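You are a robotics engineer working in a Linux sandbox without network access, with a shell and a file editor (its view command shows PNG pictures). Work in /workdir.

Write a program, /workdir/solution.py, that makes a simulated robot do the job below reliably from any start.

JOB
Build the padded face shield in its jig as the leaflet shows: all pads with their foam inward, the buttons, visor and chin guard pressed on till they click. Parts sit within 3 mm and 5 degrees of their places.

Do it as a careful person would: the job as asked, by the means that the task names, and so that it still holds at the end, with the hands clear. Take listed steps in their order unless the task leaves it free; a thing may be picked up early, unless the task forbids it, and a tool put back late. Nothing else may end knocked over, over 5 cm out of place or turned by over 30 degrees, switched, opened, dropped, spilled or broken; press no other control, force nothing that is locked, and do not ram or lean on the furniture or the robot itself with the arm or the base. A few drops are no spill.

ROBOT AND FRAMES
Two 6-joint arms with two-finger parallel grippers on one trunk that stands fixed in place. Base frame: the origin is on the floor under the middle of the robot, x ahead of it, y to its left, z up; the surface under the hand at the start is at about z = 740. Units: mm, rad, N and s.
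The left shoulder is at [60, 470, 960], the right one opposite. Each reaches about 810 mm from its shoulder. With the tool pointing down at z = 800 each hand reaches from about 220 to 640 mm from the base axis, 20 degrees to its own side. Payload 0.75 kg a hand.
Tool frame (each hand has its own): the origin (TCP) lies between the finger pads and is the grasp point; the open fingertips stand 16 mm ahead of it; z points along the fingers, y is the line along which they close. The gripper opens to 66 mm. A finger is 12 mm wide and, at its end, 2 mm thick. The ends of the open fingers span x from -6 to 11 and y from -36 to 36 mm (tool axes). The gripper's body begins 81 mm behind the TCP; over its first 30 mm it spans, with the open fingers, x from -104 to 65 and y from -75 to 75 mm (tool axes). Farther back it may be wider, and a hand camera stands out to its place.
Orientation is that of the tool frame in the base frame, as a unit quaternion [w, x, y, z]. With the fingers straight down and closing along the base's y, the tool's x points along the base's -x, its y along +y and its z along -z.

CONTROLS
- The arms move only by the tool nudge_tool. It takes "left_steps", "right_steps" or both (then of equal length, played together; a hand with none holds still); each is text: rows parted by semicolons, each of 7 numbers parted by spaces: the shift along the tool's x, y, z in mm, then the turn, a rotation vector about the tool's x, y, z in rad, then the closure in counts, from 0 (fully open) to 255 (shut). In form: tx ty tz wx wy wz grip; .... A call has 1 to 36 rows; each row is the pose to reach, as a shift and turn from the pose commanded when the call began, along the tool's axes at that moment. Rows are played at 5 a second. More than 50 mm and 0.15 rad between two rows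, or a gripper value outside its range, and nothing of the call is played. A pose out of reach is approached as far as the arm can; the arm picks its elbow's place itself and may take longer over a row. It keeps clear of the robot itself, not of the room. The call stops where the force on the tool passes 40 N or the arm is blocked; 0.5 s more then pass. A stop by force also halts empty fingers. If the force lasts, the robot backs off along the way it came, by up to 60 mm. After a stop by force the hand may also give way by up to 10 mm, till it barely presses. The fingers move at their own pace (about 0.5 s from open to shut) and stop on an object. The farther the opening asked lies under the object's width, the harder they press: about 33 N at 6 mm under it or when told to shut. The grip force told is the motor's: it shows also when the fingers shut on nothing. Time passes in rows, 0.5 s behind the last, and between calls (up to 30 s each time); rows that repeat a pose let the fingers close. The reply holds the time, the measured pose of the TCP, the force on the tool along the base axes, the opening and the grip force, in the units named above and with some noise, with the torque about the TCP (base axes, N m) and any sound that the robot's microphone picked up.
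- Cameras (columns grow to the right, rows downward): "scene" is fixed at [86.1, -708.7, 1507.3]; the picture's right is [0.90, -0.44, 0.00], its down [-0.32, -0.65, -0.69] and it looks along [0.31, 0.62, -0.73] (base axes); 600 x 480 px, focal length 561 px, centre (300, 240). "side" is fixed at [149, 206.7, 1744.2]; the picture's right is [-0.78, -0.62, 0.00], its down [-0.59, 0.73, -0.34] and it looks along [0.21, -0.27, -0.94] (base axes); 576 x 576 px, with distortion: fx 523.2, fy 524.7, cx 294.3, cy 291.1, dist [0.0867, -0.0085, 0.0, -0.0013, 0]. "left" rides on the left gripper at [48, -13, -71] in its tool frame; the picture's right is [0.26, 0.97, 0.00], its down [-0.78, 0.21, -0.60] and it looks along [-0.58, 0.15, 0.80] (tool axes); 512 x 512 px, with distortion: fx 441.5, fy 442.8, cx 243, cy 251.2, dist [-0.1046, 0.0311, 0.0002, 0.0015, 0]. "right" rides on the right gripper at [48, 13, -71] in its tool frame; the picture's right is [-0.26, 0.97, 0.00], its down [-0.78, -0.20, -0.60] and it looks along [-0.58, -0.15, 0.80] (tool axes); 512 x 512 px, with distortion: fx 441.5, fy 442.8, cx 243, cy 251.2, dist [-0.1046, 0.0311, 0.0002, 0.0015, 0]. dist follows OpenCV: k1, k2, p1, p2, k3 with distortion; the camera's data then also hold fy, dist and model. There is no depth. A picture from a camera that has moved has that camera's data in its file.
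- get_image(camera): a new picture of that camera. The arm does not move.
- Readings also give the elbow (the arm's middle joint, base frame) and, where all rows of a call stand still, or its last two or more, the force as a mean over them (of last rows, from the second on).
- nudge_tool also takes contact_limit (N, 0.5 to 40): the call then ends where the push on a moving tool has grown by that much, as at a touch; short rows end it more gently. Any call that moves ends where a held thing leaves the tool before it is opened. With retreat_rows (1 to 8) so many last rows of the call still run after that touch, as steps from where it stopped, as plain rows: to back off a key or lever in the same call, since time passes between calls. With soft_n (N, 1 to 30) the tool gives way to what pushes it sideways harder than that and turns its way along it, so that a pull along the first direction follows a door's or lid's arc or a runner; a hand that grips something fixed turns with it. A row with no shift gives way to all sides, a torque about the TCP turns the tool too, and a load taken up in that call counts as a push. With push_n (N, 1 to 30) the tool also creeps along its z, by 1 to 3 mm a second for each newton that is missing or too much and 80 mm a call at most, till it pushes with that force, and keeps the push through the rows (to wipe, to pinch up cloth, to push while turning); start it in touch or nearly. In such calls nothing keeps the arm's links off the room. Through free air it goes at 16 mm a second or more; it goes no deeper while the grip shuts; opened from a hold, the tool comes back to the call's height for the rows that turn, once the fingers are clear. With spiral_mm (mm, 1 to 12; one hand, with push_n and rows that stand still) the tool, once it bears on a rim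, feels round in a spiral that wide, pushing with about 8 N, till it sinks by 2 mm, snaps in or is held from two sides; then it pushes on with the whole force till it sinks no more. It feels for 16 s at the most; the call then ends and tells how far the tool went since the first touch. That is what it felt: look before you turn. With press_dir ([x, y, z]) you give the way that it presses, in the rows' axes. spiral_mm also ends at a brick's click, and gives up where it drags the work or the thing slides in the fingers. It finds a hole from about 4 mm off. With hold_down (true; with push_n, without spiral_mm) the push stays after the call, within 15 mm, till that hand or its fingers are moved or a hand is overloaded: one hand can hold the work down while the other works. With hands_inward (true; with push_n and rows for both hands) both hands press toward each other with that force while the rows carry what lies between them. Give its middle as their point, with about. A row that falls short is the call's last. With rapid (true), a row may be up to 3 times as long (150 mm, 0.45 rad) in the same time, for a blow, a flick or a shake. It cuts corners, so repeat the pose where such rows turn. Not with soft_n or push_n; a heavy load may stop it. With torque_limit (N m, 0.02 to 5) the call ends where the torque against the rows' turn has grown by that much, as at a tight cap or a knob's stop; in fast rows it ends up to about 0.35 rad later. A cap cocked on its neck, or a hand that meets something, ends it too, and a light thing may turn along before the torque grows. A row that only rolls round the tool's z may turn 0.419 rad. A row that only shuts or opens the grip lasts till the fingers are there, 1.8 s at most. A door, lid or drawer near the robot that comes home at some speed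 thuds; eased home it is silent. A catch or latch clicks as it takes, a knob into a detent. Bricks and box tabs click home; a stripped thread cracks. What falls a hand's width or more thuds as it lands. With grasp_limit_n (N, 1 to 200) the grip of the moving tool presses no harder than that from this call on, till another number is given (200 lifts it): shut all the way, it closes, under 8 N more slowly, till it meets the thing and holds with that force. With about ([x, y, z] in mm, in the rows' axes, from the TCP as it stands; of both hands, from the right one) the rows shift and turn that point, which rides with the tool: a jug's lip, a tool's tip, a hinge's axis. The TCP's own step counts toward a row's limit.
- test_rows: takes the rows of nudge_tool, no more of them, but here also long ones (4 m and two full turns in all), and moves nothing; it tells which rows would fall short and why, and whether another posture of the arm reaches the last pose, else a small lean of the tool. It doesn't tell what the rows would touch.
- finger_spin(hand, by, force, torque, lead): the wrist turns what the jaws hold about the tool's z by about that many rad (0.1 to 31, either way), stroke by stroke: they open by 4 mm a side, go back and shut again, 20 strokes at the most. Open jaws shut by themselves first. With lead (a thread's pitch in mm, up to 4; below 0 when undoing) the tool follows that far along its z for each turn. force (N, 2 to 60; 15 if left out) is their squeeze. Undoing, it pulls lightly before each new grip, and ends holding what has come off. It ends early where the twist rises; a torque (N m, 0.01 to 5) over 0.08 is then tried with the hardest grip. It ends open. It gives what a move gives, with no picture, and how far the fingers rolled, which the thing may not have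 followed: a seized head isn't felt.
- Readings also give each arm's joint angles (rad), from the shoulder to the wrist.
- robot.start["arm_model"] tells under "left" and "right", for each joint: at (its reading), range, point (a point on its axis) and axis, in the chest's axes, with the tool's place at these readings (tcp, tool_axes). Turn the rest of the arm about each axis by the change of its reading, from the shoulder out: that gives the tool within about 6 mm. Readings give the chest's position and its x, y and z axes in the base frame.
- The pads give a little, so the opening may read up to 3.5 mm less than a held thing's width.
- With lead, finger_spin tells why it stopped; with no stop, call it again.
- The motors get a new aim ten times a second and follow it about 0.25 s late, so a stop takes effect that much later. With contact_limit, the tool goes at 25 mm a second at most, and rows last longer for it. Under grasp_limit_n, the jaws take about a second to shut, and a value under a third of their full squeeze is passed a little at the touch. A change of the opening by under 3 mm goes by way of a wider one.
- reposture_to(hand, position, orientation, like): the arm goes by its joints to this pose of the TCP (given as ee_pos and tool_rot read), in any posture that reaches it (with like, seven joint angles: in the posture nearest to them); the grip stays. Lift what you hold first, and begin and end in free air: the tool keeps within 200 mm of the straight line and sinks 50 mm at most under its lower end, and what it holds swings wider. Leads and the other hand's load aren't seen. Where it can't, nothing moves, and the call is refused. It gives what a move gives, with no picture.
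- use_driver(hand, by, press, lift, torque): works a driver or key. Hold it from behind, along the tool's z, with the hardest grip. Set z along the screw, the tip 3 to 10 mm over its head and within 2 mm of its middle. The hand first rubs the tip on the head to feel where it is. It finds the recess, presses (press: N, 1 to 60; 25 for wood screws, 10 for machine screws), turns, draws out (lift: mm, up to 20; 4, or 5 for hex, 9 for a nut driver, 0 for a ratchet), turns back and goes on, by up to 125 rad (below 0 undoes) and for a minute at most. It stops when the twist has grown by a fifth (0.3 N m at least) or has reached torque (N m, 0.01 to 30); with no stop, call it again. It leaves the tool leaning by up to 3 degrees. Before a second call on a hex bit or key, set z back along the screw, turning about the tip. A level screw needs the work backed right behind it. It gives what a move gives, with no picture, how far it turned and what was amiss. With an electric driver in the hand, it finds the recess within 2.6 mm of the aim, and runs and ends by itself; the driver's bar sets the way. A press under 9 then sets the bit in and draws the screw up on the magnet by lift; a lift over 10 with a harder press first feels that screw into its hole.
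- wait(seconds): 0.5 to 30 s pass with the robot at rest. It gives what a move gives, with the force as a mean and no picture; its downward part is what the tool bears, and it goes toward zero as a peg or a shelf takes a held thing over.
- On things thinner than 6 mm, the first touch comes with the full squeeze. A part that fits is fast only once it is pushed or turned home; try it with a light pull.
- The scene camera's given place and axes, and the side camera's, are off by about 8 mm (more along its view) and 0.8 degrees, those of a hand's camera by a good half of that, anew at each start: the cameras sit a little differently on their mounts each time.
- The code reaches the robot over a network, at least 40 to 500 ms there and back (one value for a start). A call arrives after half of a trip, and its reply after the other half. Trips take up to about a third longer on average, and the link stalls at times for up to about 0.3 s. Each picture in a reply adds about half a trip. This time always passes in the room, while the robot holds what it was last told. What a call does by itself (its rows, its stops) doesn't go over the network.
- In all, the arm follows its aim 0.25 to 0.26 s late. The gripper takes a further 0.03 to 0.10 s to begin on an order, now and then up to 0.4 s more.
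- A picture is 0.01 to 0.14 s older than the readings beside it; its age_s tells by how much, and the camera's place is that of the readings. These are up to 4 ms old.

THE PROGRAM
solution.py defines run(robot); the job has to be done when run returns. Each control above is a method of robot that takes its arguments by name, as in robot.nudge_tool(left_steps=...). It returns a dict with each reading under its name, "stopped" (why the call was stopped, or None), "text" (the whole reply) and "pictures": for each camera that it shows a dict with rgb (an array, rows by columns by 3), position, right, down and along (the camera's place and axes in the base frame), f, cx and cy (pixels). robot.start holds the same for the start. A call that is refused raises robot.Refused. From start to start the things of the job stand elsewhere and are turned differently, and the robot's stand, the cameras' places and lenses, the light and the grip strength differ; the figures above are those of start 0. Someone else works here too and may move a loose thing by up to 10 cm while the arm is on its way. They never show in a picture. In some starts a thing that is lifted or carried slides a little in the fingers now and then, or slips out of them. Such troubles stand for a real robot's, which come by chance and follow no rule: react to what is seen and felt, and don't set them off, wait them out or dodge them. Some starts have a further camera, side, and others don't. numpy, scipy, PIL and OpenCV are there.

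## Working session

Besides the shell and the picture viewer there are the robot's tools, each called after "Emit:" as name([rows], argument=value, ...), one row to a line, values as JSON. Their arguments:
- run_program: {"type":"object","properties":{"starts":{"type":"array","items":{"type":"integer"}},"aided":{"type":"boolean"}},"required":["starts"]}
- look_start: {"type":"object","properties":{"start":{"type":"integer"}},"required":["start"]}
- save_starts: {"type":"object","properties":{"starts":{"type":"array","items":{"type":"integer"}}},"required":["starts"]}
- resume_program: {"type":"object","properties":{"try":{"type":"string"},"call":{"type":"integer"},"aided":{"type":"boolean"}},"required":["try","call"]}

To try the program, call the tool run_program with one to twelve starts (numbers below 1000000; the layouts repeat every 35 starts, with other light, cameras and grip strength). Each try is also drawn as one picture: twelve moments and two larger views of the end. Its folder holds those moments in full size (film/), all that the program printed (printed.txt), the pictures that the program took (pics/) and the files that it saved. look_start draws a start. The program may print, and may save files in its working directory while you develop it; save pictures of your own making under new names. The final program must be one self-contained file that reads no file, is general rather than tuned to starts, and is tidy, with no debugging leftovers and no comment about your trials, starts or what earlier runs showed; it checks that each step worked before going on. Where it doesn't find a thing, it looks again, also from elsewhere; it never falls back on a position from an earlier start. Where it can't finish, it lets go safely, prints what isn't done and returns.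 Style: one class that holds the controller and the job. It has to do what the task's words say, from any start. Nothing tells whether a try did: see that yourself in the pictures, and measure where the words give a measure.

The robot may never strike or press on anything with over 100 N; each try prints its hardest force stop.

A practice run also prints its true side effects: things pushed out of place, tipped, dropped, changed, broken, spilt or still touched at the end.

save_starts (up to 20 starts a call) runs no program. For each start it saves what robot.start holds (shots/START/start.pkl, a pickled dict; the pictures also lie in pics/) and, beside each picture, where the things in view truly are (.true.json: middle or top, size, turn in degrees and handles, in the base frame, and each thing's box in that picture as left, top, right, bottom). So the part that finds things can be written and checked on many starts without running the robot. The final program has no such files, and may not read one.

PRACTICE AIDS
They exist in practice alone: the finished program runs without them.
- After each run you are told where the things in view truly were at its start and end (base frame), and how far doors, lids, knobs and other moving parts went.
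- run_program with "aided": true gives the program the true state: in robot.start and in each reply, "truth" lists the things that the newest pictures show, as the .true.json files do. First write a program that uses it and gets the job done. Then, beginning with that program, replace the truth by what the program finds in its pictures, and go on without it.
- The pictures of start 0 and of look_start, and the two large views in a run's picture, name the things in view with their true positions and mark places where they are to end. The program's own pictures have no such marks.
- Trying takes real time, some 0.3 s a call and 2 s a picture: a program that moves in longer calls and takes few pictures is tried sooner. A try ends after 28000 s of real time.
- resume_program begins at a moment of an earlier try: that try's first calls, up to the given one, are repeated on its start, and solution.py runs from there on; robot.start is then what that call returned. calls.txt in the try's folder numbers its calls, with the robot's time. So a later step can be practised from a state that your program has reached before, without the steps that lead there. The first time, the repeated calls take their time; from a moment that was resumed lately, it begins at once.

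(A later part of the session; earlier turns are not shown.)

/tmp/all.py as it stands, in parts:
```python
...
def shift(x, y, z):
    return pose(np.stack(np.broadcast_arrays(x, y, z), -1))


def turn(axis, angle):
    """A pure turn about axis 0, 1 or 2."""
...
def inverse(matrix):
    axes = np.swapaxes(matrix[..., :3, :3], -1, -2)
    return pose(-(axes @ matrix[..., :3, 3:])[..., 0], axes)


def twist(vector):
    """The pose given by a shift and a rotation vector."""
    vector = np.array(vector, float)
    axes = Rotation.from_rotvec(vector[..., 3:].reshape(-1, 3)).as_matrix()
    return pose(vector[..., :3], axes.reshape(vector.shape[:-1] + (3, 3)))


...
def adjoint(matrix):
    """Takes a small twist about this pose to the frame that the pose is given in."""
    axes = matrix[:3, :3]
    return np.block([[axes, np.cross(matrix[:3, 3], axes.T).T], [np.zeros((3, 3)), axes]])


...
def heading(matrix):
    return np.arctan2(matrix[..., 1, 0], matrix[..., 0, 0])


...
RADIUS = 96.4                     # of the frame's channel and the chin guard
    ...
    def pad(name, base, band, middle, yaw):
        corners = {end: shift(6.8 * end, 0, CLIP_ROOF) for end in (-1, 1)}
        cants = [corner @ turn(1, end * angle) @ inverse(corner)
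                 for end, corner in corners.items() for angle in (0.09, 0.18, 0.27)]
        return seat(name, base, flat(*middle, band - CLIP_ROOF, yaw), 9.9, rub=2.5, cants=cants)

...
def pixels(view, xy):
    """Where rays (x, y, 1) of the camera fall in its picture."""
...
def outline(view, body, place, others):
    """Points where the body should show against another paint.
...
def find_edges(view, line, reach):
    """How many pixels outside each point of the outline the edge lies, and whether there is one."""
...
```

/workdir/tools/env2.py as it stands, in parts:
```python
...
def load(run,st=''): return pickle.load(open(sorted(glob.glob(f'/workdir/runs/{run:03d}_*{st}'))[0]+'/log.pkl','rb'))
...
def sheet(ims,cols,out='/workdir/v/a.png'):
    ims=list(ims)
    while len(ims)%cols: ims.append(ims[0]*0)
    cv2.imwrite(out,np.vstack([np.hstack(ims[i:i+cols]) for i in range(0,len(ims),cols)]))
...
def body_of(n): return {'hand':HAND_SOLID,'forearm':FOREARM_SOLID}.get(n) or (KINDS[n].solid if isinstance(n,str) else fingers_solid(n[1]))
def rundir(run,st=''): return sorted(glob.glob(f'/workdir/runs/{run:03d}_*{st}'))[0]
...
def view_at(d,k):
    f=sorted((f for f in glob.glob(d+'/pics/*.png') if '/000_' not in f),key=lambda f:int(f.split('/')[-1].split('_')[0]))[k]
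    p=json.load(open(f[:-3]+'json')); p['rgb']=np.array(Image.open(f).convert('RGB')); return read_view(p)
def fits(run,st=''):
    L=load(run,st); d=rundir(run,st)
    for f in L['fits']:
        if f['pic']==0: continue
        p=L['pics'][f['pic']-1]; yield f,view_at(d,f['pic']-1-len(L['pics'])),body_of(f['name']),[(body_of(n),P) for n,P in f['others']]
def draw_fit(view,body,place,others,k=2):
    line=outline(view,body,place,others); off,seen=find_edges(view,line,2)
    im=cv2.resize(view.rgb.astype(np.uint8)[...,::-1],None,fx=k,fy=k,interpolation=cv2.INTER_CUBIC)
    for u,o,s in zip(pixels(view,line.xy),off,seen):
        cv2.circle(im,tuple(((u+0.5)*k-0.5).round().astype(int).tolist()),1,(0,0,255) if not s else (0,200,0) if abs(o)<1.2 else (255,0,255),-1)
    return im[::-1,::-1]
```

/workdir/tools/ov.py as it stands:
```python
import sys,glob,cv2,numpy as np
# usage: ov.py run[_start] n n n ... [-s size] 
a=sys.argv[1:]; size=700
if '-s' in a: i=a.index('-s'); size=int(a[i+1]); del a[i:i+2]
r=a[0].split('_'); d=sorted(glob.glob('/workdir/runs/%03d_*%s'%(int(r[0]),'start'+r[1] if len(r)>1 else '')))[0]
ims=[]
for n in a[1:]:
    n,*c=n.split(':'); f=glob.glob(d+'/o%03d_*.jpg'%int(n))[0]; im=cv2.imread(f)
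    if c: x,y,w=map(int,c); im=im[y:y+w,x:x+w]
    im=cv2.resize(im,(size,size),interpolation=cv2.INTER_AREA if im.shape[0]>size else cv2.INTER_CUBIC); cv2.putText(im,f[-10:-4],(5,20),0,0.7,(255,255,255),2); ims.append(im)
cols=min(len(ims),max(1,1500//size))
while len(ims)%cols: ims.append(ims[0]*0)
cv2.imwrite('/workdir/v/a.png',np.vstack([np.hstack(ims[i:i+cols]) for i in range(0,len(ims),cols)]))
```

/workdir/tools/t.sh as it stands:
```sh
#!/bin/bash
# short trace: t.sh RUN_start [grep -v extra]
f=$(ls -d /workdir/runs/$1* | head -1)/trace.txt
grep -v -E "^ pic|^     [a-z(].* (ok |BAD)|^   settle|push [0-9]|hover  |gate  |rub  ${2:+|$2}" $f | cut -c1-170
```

View /workdir/v/a.png

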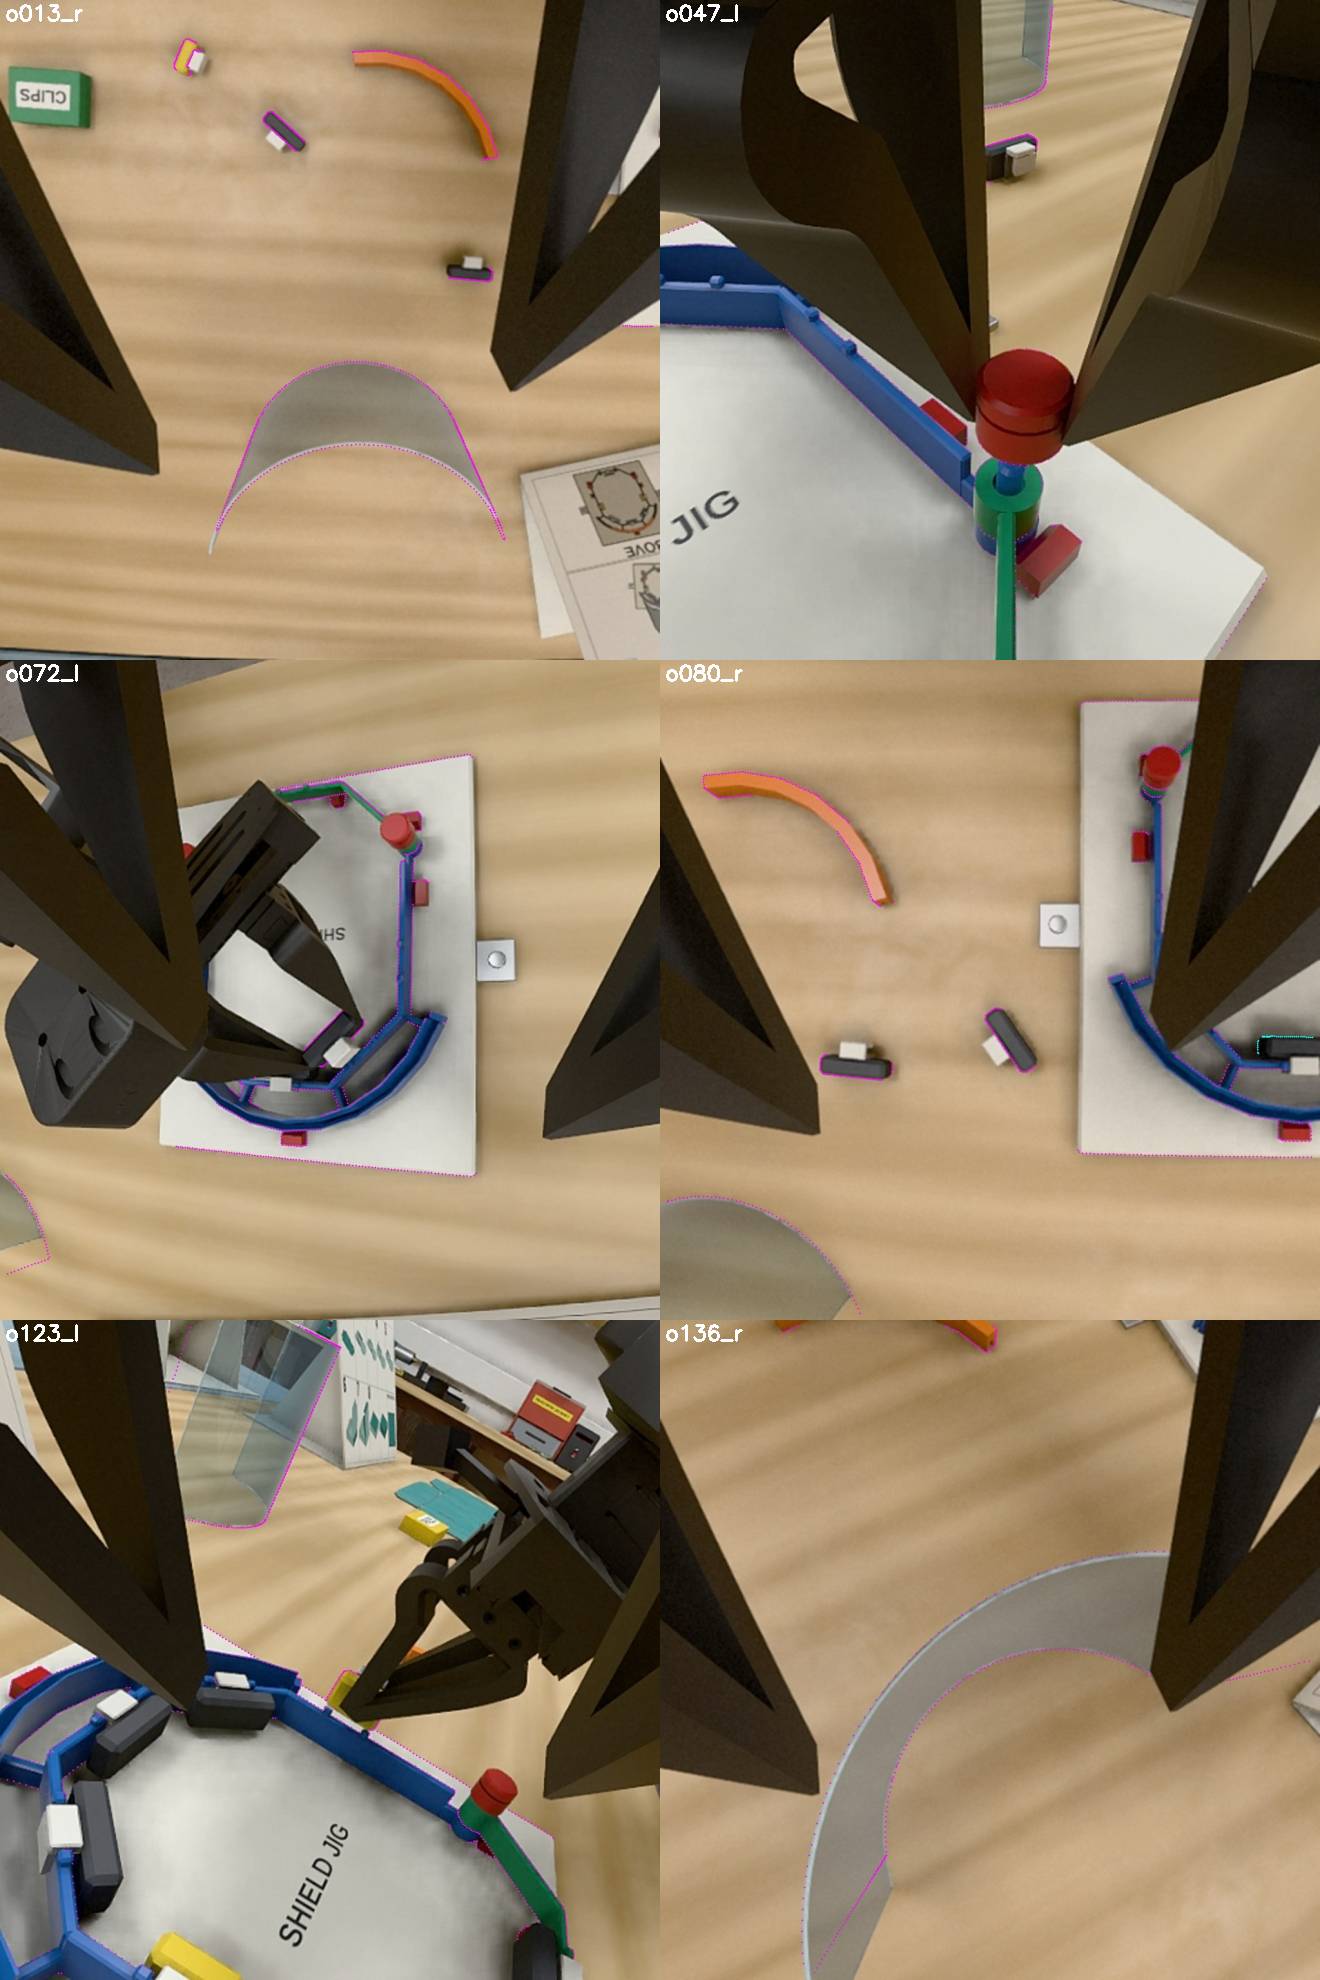

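```bash
cd /workdir && cat > tools/arcs.py <<'E'
exec(open('/workdir/tools/env3.py').read())
import sys
AX=shift(-RADIUS,0,0)
def job(a):
    run,st=a; out=[]
    for f,view,body,others in fits(run,'start%d'%st):
        if f['name'] not in('visor','chin guard') or f['share']>=0.9 or f['count']<12: continue
        if np.sqrt(f['spread'][5,5])>0.045: continue
        t0=time.process_time()
        moves=adjoint(AX)*np.array([0,0,0,0,0,0.03]); sp=f['spread']+moves@moves.T
        R=[]
        for ang in np.arange(-5,6)*0.07:
            g=fit0(view,body,f['expected']@AX@turn(2,ang)@inverse(AX),sp,others)
            if g: R.append((g.count*g.share**2,ang,g.share,g.count,heading(turn(2,ang)@twist(g.twist))))
        if not R: continue
        b=max(R)
        if b[2]>f['share']+0.05 and b[3]>f['count']:
            out.append('%d_%d pic %d %s share %.2f n %d -> %.2f n %d  turn %.1f (was %.1f) t %.1f'%(run,st,f['pic'],f['name'],f['share'],f['count'],b[2],b[3],np.degrees(b[4]),np.degrees(f['twist'][5]),time.process_time()-t0))
    return out
from multiprocessing import Pool
with Pool(2) as p:
    for o in p.imap(job,[(28,s) for s in (11,3,4,5,6,7,8,9,10,20)]):
        print('\n'.join(o),flush=True)
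E
OMP_NUM_THREADS=1 timeout 570 python3 tools/arcs.py
```

```text
(no output)
```

```bash
cd /workdir; ps aux --sort=-%cpu | head -5; python3 - <<'E'
s=open('tools/arcs.py').read()
i=s.index('from multiprocessing')
s=s[:i]+"cv2.setNumThreads(1)\nfor st in sys.argv[2:]: print('\\n'.join(job((int(sys.argv[1]),int(st)))),flush=True)\n"
open('tools/arcs.py','w').write(s)
E
time OMP_NUM_THREADS=1 timeout 300 python3 tools/arcs.py 28 11
```

```text
USER       PID %CPU %MEM    VSZ   RSS TTY      STAT START   TIME COMMAND
root        51  1.7  0.0      0     0 ?        S    16:43   7:19 [kswapd0]
root         1  0.4  0.3  66808 14284 ?        S<Ll 16:43   1:55 /process_api --firecracker-init --addr 0.0.0.0:2024 --max-ws-buffer-size 32768 --block-local-connections --log-vsock-port 5002 --control-vsock-port 5001 --listen-vsock-port 2024 --tcp-readiness-only --auth-required
root       353  0.0  0.0      0     0 ?        I<   16:43   0:11 [kworker/1:1H-kblockd]
28_11 pic 72 visor share 0.57 n 26 -> 0.97 n 37  turn 9.9 (was -0.0) t 0.2
28_11 pic 74 visor share 0.56 n 27 -> 1.00 n 41  turn 9.6 (was -0.0) t 0.2
28_11 pic 76 visor share 0.57 n 29 -> 0.96 n 43  turn 9.6 (was -0.0) t 0.3
28_11 pic 87 visor share 0.14 n 13 -> 0.63 n 45  turn 10.0 (was 0.0) t 2.4
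28_11 pic 89 visor share 0.52 n 77 -> 0.82 n 109  turn 9.8 (was 0.1) t 2.6
28_11 pic 92 visor share 0.81 n 145 -> 1.00 n 202  turn 10.6 (was -0.0) t 0.9
28_11 pic 97 visor share 0.32 n 31 -> 0.54 n 44  turn 10.0 (was 0.0) t 0.4
28_11 pic 99 visor share 0.31 n 25 -> 0.39 n 26  turn -20.3 (was 0.0) t 0.4
28_11 pic 101 visor share 0.22 n 22 -> 0.53 n 43  turn 9.8 (was -0.1) t 0.4
28_11 pic 125 visor share 0.64 n 200 -> 0.71 n 201  turn -15.4 (was 0.0) t 1.5
28_11 pic 133 visor share 0.65 n 127 -> 0.70 n 173  turn 3.9 (was -0.0) t 1.2
28_11 pic 136 visor share 0.63 n 142 -> 0.96 n 189  turn 10.2 (was 0.3) t 2.2
28_11 pic 137 visor share 0.64 n 87 -> 0.92 n 131  turn 10.6 (was 0.6) t 2.5
28_11 pic 138 visor share 0.64 n 74 -> 0.87 n 108  turn 9.8 (was -0.1) t 2.1
28_11 pic 139 visor share 0.64 n 43 -> 0.95 n 70  turn 11.0 (was 0.5) t 1.9
28_11 pic 140 visor share 0.81 n 52 -> 0.95 n 75  turn 11.7 (was 0.5) t 2.0
28_11 pic 141 visor share 0.57 n 164 -> 0.99 n 286  turn 11.2 (was 0.4) t 2.2
28_11 pic 142 visor share 0.63 n 43 -> 0.87 n 82  turn 10.6 (was 0.3) t 1.6
28_11 pic 143 visor share 0.79 n 84 -> 0.92 n 108  turn 10.4 (was -0.1) t 1.7
28_11 pic 144 visor share 0.84 n 62 -> 0.99 n 101  turn 12.3 (was 0.8) t 2.0
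28_11 pic 145 visor share 0.74 n 55 -> 0.93 n 100  turn 11.8 (was -0.0) t 2.0
28_11 pic 146 visor share 0.70 n 115 -> 0.99 n 163  turn 12.6 (was 0.3) t 2.7
28_11 pic 147 visor share 0.34 n 57 -> 0.44 n 120  turn 11.9 (was -0.2) t 3.3
28_11 pic 148 visor share 0.70 n 106 -> 0.99 n 158  turn 12.6 (was 0.0) t 2.5
28_11 pic 149 visor share 0.80 n 40 -> 0.99 n 86  turn 11.3 (was -0.0) t 1.5
28_11 pic 150 visor share 0.60 n 79 -> 0.88 n 122  turn 12.4 (was -0.0) t 2.2
28_11 pic 151 visor share 0.51 n 39 -> 0.87 n 91  turn 12.0 (was 1.0) t 1.6
28_11 pic 152 visor share 0.70 n 117 -> 0.96 n 169  turn 4.2 (was 3.0) t 2.4
28_11 pic 171 visor share 0.85 n 46 -> 1.00 n 52  turn 3.7 (was -0.3) t 2.4
28_11 pic 207 visor share 0.80 n 39 -> 0.86 n 49  turn -2.2 (was -0.0) t 1.2
28_11 pic 229 visor share 0.57 n 31 -> 0.63 n 34  turn -6.1 (was 0.0) t 1.9
28_11 pic 231 visor share 0.53 n 41 -> 0.59 n 54  turn -12.8 (was -0.9) t 2.1
real	3m16.318s
user	3m12.763s
sys	0m3.143s
```

```bash
cd /workdir && (OMP_NUM_THREADS=1 python3 tools/arcs.py 28 3 4 5 6 7 8 9 10 20 > /tmp/arcs.txt 2>&1 &) ; tools/t.sh 028_start20 | awk '/#3[6-9][0-9] =====/{f=1} f' | head -90
```

```text
   #391 ===== wide pad left cost 10.7 w 36.0 lean 42 cant 15 [ 400. -129.]
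   #395 refind wide pad left False 
Setback: the wide pad is not where it was.
   #402 refind wide pad right False 
   #402 forget wide pad [ 421.29 -314.44]
   #402 ===== wide pad left cost 10.8 w 36.0 lean 42 cant 15 [ 402. -130.]
   #407 refind wide pad left False 
Setback: the wide pad is not where it was.
   #413 new wide pad (421.8 -316.1 740.0 | 0.0 -0.0 yaw 24.6)
   #415 refind wide pad right False 
   #415 ===== wide pad left cost 10.7 w 36.0 lean 42 cant 15 [ 400. -129.]
   #419 refind wide pad left False 
Setback: the wide pad is not where it was.
   #426 refind wide pad right False 
   #426 ===== wide pad left cost 10.7 w 36.0 lean 42 cant 15 [ 400. -129.]
   #431 refind wide pad left False 
Setback: the wide pad is not where it was.
   #437 refind wide pad right False 
   #437 ===== wide pad left cost 10.7 w 36.0 lean 42 cant 15 [ 400. -128.]
   #441 refind wide pad left False 
Setback: the wide pad is not where it was.
   #447 ===== wide pad left cost 11.3 w 36.0 lean 35 cant 15 [ 400. -129.]
   #459 picked [-0.9 -0.  -0.8] gap 34.6
      lineup   #461 (-152.2 238.3 -22.5 | 7.5 -14.0 yaw -30.6) doubt 0.81 sdz 0.8 F [  7.1 -19.5  -7.8] gap 34.6
      stuck    #476 (-1.5 -0.2 7.0 | -0.1 0.5 yaw -0.7) doubt 0.54 sdz 0.5 F [ 17.3 -15.3  -4. ] gap 34.6
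      lineup   #477 (-2.0 -0.2 10.3 | -0.0 0.3 yaw -0.7) doubt 0.55 sdz 0.6 F [ 13.3 -13.2  -8.5] gap 34.6
   #479 refind wide pad left False 
      pressed  #500 (-1.3 -0.1 5.8 | 0.3 0.5 yaw -0.8) doubt 0.70 sdz 0.8 F [-0.6  3.6 -0.8] gap 34.6
   #504 refind wide pad left False 
   #505 refind wide pad right True (-4.2 3.5 -4.1 | -0.7 -11.3 yaw -2.2)
      end3     #507 (2.6 -0.7 -2.5 | -2.4 -12.9 yaw -2.0) doubt 0.21 sdz 0.2
   #511 ===== wide pad left cost 3.3 w 18.0 lean 28 cant 0 [371. -39.]
   #520 picked [-0.8  0.  -0.8] gap 17.2
      lineup   #522 (93.0 256.6 19.4 | -0.1 0.1 yaw -46.3) doubt 0.78 sdz 0.6 F [ 4.8 -6.5 -7. ] gap 17.2
      pressed  #539 (0.6 0.6 2.9 | 0.6 -0.0 yaw -0.5) doubt 0.58 sdz 0.6 F [11.6 -7.8 -0.3] gap 17.2
   #543 refind wide pad left False 
      end5     #551 (3.2 -0.0 2.7 | -0.5 -6.8 yaw 0.8) doubt 0.16 sdz 0.2
Setback: the wide pad is not home.
   #557 ===== wide pad left cost 4.3 w 18.0 lean 35 cant 0 [616.  77.]
   #569 refind wide pad left False 
   #570 picked [ 1.1 -0.  -0.8] gap 17.2
      pressed  #575 (-0.8 -0.3 2.6 | 0.1 0.2 yaw -0.1) doubt 1.03 sdz 1.0 F [ 18.1 -11.4   0.4] gap 17.2
   #580 refind wide pad right None 
   #583 refind wide pad left True (3.7 -0.6 2.2 | -7.7 -11.7 yaw 4.6)
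      end5     #588 (3.8 -1.1 2.9 | -6.8 -11.4 yaw -0.2) doubt 0.20 sdz 0.2
Setback: the wide pad is not home.
   #593 ===== wide pad left cost 4.7 w 18.0 lean 35 cant 0 [616.  76.]
   #603 picked [ 2.  -0.   1.7] gap 17.5
      pressed  #608 (-0.1 0.0 3.1 | 0.3 -0.2 yaw -0.4) doubt 1.04 sdz 1.0 F [ 5.5 -4.4  0.2] gap 17.5
   #612 refind wide pad left False 
   #613 refind wide pad right None 
   #616 refind wide pad left False 
      end5     #623 (2.4 0.0 2.4 | -0.5 -5.5 yaw -0.1) doubt 0.22 sdz 0.2
Setback: the wide pad is not home.
   #629 ===== wide pad left cost 4.4 w 18.0 lean 35 cant 0 [617.  76.]
   #638 picked [ 0.3 -0.  -1.4] gap 17.2
      pressed  #644 (-0.7 -0.6 -0.3 | -0.1 -0.6 yaw -0.1) doubt 1.00 sdz 1.0 F [ 15.8 -10.2   0.5] gap 17.2
   #648 refind wide pad left False 
   #649 refind wide pad right None 
      end4     #654 (0.1 -0.1 -0.2 | -0.2 -0.3 yaw -0.1) doubt 0.19 sdz 0.3
   #659 stopover inf [369. -72.]
Setback: the wide pad cannot be reached.
   #663 stopover inf [369. -72.]
Setback: the wide pad cannot be reached.
   #667 refind wide pad right False 
   #667 stopover inf [369. -72.]
Setback: the wide pad cannot be reached.
   #672 refind wide pad right True (-2.9 -1.9 -0.0 | -0.0 -0.0 yaw -1.8)
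   #672 stopover inf [369. -72.]
Setback: the wide pad cannot be reached.
   #676 stopover 22.1 [278.  19.]
   #676 ===== wide pad right cost 6.3 w 18.0 lean 35 cant 5 [ 682. -254.]
   #684 refind wide pad right False 
Setback: the wide pad is not where it was.
   #689 stopover inf [369. -72.]
Setback: the wide pad cannot be reached.
   #694 refind wide pad right False 
   #694 stopover inf [369. -72.]
Setback: the wide pad cannot be reached.
   #698 refind chin guard right False 
   #698 forget chin guard [ 523.69 -343.66]
   #698 stopover inf [369. -72.]
Setback: the wide pad cannot be reached.
Not fitted: wide pad, wide pad, temple pad, temple pad, visor, chin guard.
```

```bash
cd /workdir && awk '/#391 =====/{f=1} /#447 =====/{exit} f' runs/028_start20/trace.txt | cut -c1-150 | grep -E "pic|wide pad" | head -40; grep -B12 "not where it was" runs/028_start4/trace.txt | grep -E "pic|pad|Setb" | cut -c1-150
```

```text
   #391 ===== wide pad left cost 10.7 w 36.0 lean 42 cant 15 [ 400. -129.]
 pic o112_l #395 (383.2 -123.1 799.9 | 0.1 41.8 yaw 150.3) gap 48.8
     wide pad BAD share 0.44 n 32 surprise 0.3 [-0.  -0.  -0.4] [ 0.  -0.  -0.3]
     wide pad BAD share 0.23 n 12 surprise 0.6 [0.1 0.1 0.3] [0.  0.1 0.1]
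     wide pad BAD share 0.44 n 32 surprise 0.1 [ 0.2 -0.1 -0.1] [-0.  -0.  -0.5]
   #395 refind wide pad left False 
Setback: the wide pad is not where it was.
 pic o113_r #402 (299.8 -72.2 1035.5 | 11.6 -48.4 yaw -7.1) gap 66.0
     wide pad ok  share 0.74 n 67 surprise 3.3 [-0.  -1.9 -0. ] [-0.  -0.  -0.1]
     wide pad BAD share 0.39 n 38 surprise 0.6 [-0.2  0.   0. ] [ 0. -0.  0.]
     wide pad ok  share 0.96 n 46 surprise 0.4 [ 0.1  0.1 -0. ] [-0.  0. -0.]
     wide pad BAD share 0.41 n 47 surprise 0.0 [-0.2 -0.1 -0.1] [-0.  -0.   0.2]
   #402 refind wide pad right False 
   #402 forget wide pad [ 421.29 -314.44]
   #402 ===== wide pad left cost 10.8 w 36.0 lean 42 cant 15 [ 402. -130.]
 pic o114_l #407 (384.4 -123.6 799.9 | 0.3 41.9 yaw 150.0) gap 48.8
     wide pad BAD share 0.44 n 32 surprise 1.1 [ 0.3  1.2 -0.4] [ 0.  -0.1 -0.3]
     wide pad BAD share 0.11 n 6 surprise 0.2 [0.1 0.1 0.1] [0.  0.  0.1]
     wide pad BAD share 0.44 n 32 surprise 0.3 [ 0.3  1.5 -0.1] [-0.  -0.  -0.2]
   #407 refind wide pad left False 
Setback: the wide pad is not where it was.
 pic o115_r #413 (379.0 -401.2 995.9 | 26.5 -32.0 yaw 148.7) gap 66.0
     wide pad ok  share 0.66 n 40 surprise 4.1 [-0.6  1.9  0.1] [0.  0.  0.8]
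   #413 new wide pad (421.8 -316.1 740.0 | 0.0 -0.0 yaw 24.6)
     wide pad ok  share 0.91 n 48 surprise 0.4 [-0.1 -0.1 -1.5] [-0.2  0.7  0. ]
 pic o116_r #415 (463.7 -231.6 912.8 | 28.9 -48.1 yaw -168.4) gap 66.0
     wide pad ok  share 0.61 n 22 surprise 1.1 [ 0.5 -0.  -0.3] [-0.   0.  -0.1]
     wide pad BAD share 0.53 n 26 surprise 1.3 [-0.2  0.2  0.3] [0.  0.  0.1]
     wide pad BAD share 0.59 n 29 surprise 0.2 [ 0.3  0.5 -0. ] [-0.   0.   1.2]
   #415 refind wide pad right False 
   #415 ===== wide pad left cost 10.7 w 36.0 lean 42 cant 15 [ 400. -129.]
 pic o117_l #419 (383.9 -122.5 799.8 | 0.2 42.0 yaw 151.1) gap 48.8
     wide pad BAD share 0.42 n 31 surprise 0.6 [-0.  -0.4 -0.2] [-0.  -0.1 -0.8]
     wide pad BAD share 0.15 n 8 surprise 0.5 [0.1 0.1 0.2] [0.  0.1 0.1]
     wide pad BAD share 0.42 n 31 surprise 0.2 [ 0.1 -0.5 -0.1] [-0. -0. -1.]
   #419 refind wide pad left False 
Setback: the wide pad is not where it was.
 pic o118_r #426 (332.0 -24.8 912.8 | 39.8 -31.3 yaw 37.9) gap 66.0
     wide pad BAD share 0.40 n 26 surprise 0.3 [ 0.2  0.4 -0.2] [-0.  -0.   0.3]
     wide pad ok  share 0.85 n 22 surprise 1.7 [ 0.2  0.  -0.3] [-0.1  0.  -0.1]
     wide pad ok  share 0.97 n 64 surprise 0.7 [ 0.1 -0.  -0.1] [-0.  0. -0.]
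     temple pad ok  share 0.83 n 52 surprise 0.9 [-0.1  0.1 -0.1] [-0.  0.  0.]
   #259 ===== wide pad left cost 4.9 w 36.0 lean 28 cant 0 [377.  90.]
 pic o064_l #261 (368.0 87.4 800.2 | 0.2 27.9 yaw -164.9) gap 48.0
     wide pad BAD share 0.39 n 33 surprise 0.7 [ 0.2 -0.1 -0.6] [0.  0.  0.2]
     wide pad BAD share 0.39 n 33 surprise 0.2 [ 0.1 -0.1 -0.1] [-0.   0.   0.1]
   #261 refind wide pad left False 
Setback: the wide pad is not where it was.
   #343 ===== wide pad left cost 1.9 w 18.0 lean 14 cant 0 [341.  -9.]
 pic o082_l #346 (334.5 -14.4 800.9 | 0.1 13.7 yaw 120.0) gap 29.9
     wide pad BAD share 0.00 n 0 surprise 0.0 [0. 0. 0.] [ 0. -0. -0.]
     wide pad ok  share 0.85 n 53 surprise 0.1 [-0.   0.   0.2] [ 0. -0.  0.]
     temple pad ok  share 0.94 n 82 surprise 2.7 [-0.4  0.1 -0.6] [ 0.   0.1 -0.2]
     temple pad ok  share 0.57 n 55 surprise 0.2 [ 0.1 -0.1  0. ] [-0.  -0.  -0.1]
     wide pad BAD share 0.00 n 0 surprise 0.0 [0. 0. 0.] [-0.  0. -0.]
   #346 refind wide pad left False 
Setback: the wide pad is not where it was.
```

```bash
cd /workdir && rm -f v/a.png && python3 tools/ov.py 28_20 112 113 116 -s 660 && cp v/a.png v/b.png && rm v/a.png && python3 tools/ov.py 28_4 64 82 -s 660
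```

```text
(no output)
```

View /workdir/v/b.png

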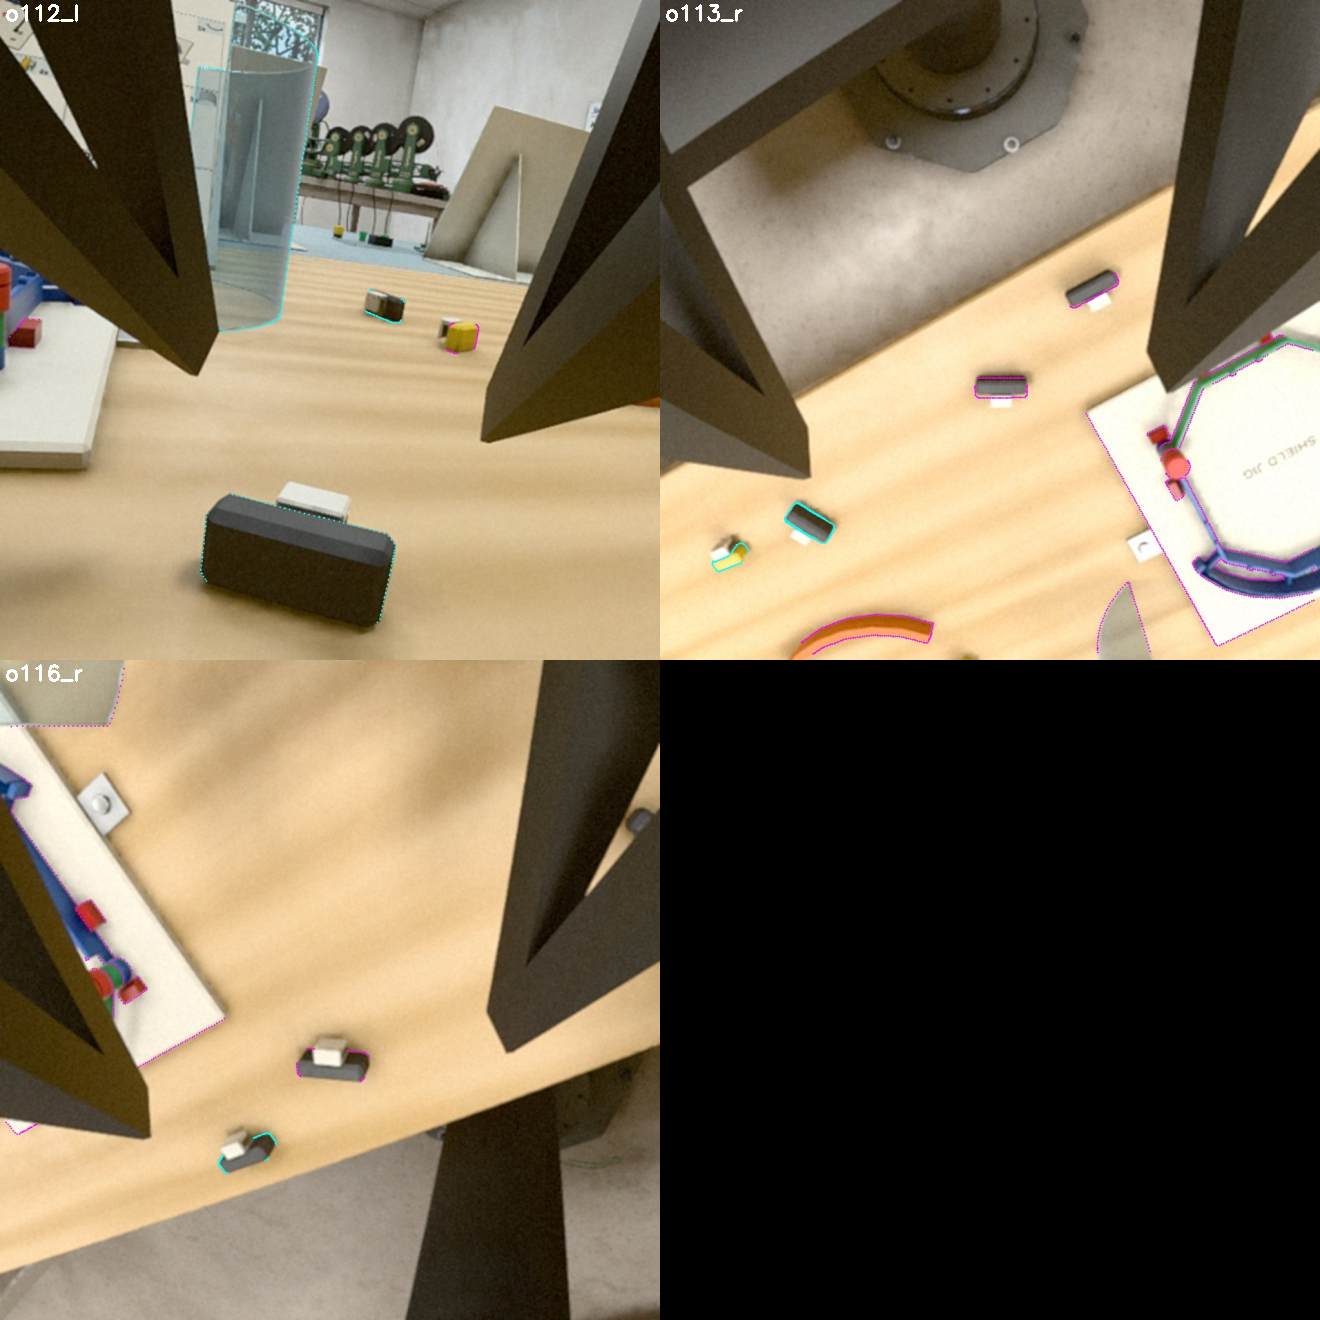

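View /workdir/v/a.png

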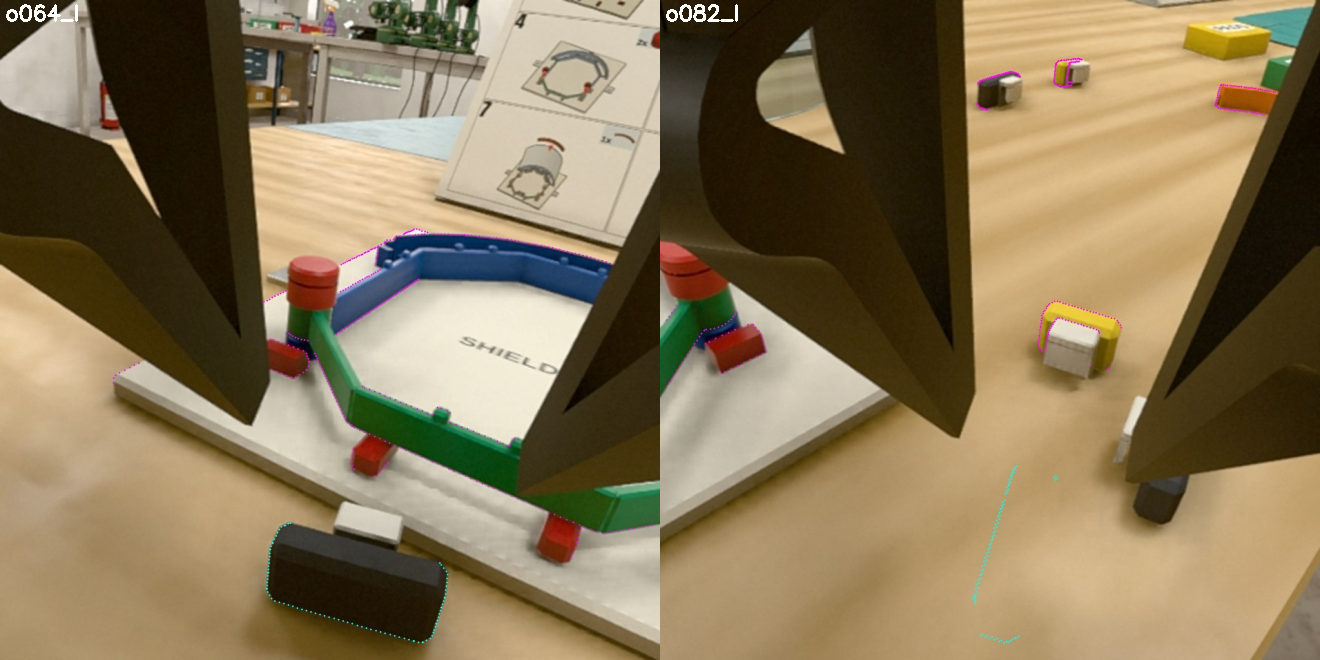

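```bash
cd /workdir && rm -f v/a.png && cat > /tmp/t1.py <<'E'
exec(open('/workdir/tools/env3.py').read())
ims=[]
for run,st,pic in ((28,20,112),(28,4,64),(28,20,113),(28,20,116)):
    L=load(run,'start%d'%st); d=rundir(run,'start%d'%st)
    for f in [f for f in L['fits'] if f['pic']==pic and f['name']=='wide pad' and not f['good']][:1]:
        view=view_at(d,pic-1-len(L['pics'])); body=body_of(f['name']); others=[(body_of(n),P) for n,P in f['others']]
        P=f['expected']@twist(f['twist']); line=outline(view,body,P,others); off,seen=find_edges(view,line,2)
        print(pic,len(off),seen.sum(),np.round(off,1))
        u=pixels(view,line.xy); c=u.mean(0).astype(int); h=int(abs(u-c).max()+15); k=660//(2*h)+1
        im=draw_fit(view,body,P,others,k)[::-1,::-1]; im=np.pad(im,((h*k,)*2,(h*k,)*2,(0,0)))[c[1]*k:(c[1]+2*h)*k,c[0]*k:(c[0]+2*h)*k][::-1,::-1]
        ims.append(cv2.resize(im,(660,660)))
        print(view.rgb[c[1],c[0]], view.rgb[c[1]+h-3,c[0]])
sheet(ims,2)
E
python3 /tmp/t1.py
```

```text
112 73 32 [-0.1  0.2  0.3  0.1  0.5 -0.   0.1 -0.  -0.2  0.  -0.1 -0.1 -0.  -0.4  0.2 -0.2 -0.  -0.   0.   0.1 -0.2  0.   0.2 -0.   0.1 -0.2  0.1  0.2  0.  -0.2 -0.4  0.  -0.2  0.1 -0.2 -0.  -0.2 -0.1 -0.  -0.2  0.  -0.1  0.1
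  0.1  0.1  0.  -0.2 -0.1 -0.2 -0.2 -0.1  3.7  3.9  3.9  4.   3.7  4.   3.6  3.3  3.7  3.3  4.   3.4  2.9  0.8 -0.1 -0.2 -0.1 -0.1 -0.2 -0.2 -0.1 -0.1]
[44. 44. 44.] [200. 171. 125.]
64 84 33 [-0.4 -0.2 -0.1 -0.1 -0.2 -0.1 -0.1 -0.1  0.  -0.3 -0.5 -0.2  0.2  0.2 -0.4 -0.3 -0.2 -0.1 -0.  -0.3 -0.  -0.3 -0.3 -0.2 -0.4 -0.4 -0.1  0.1 -0.3 -0.3 -0.3 -0.3 -0.2 -0.2 -0.1  0.3  0.1  0.4 -0.  -0.  -0.2 -0.3 -0.1
 -0.1 -0.2 -0.2  0.5  0.1  0.3 -0.  -0.1 -0.  -0.1  0.1  0.2  0.3 -0.2 -0.1  0.2 -0.1  0.3  0.6 -0.   0.1 -0.1 -0.1 -0.  -0.2 -0.1 -0.  -0.  -0.2 -0.3 -0.3 -0.2 -0.1 -0.1 -0.2 -0.2 -0.2  0.  -0.2  0.1 -0. ]
[15.  8.  1.] [176. 167. 145.]
113 98 42 [-0.4  0.9  0.8  0.2  0.4  0.6 -1.  -1.  -1.4 -1.  -1.1 -1.5 -1.4 -1.  -0.1 -0.5 -0.  -0.1  1.   0.5 -0.1 -0.   0.1  1.6  1.1  0.   0.3  0.1 -0.1 -0.1  0.1  0.2 -0.  -0.3 -0.1 -0.1 -0.2 -0.2 -0.5 -0.5 -0.2 -0.1 -0.4
 -0.3 -0.2  0.8  1.3 -0.4 -0.4 -0.5 -0.5 -0.3 -0.4 -0.4 -0.4 -0.6 -0.9 -0.9 -1.2 -1.2 -1.4 -1.2 -0.9 -0.9 -0.9 -1.2 -0.7 -0.7 -0.7 -0.7 -0.7 -0.6 -0.4 -0.4 -0.3  1.2  1.9  1.7  1.7  1.8  1.8  1.7  1.8  1.7  1.8  1.8
  2.1  2.2 -0.5 -0.5 -0.6 -0.7 -0.7 -0.6 -0.4 -0.6 -0.7 -0.9]
[67. 57. 50.] [255. 209. 142.]
116 49 27 [-0.9 -0.7 -0.6 -0.7 -0.7 -0.7 -0.4 -0.5 -0.4 -0.4 -0.7 -0.6 -0.6 -0.8 -0.8 -0.8 -0.1 -0.6 -0.4 -0.4 -0.3 -0.5 -0.7 -0.3 -1.  -0.8 -0.4 -0.2 -0.1 -0.2 -0.2 -0.3 -0.1 -0.9 -1.2 -1.1 -0.9 -1.1  1.4  1.  -0.8 -0.7 -0.6
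 -0.9 -0.9 -0.4 -0.2 -0.6 -0.9]
[65. 60. 52.] [218. 173. 110.]
```

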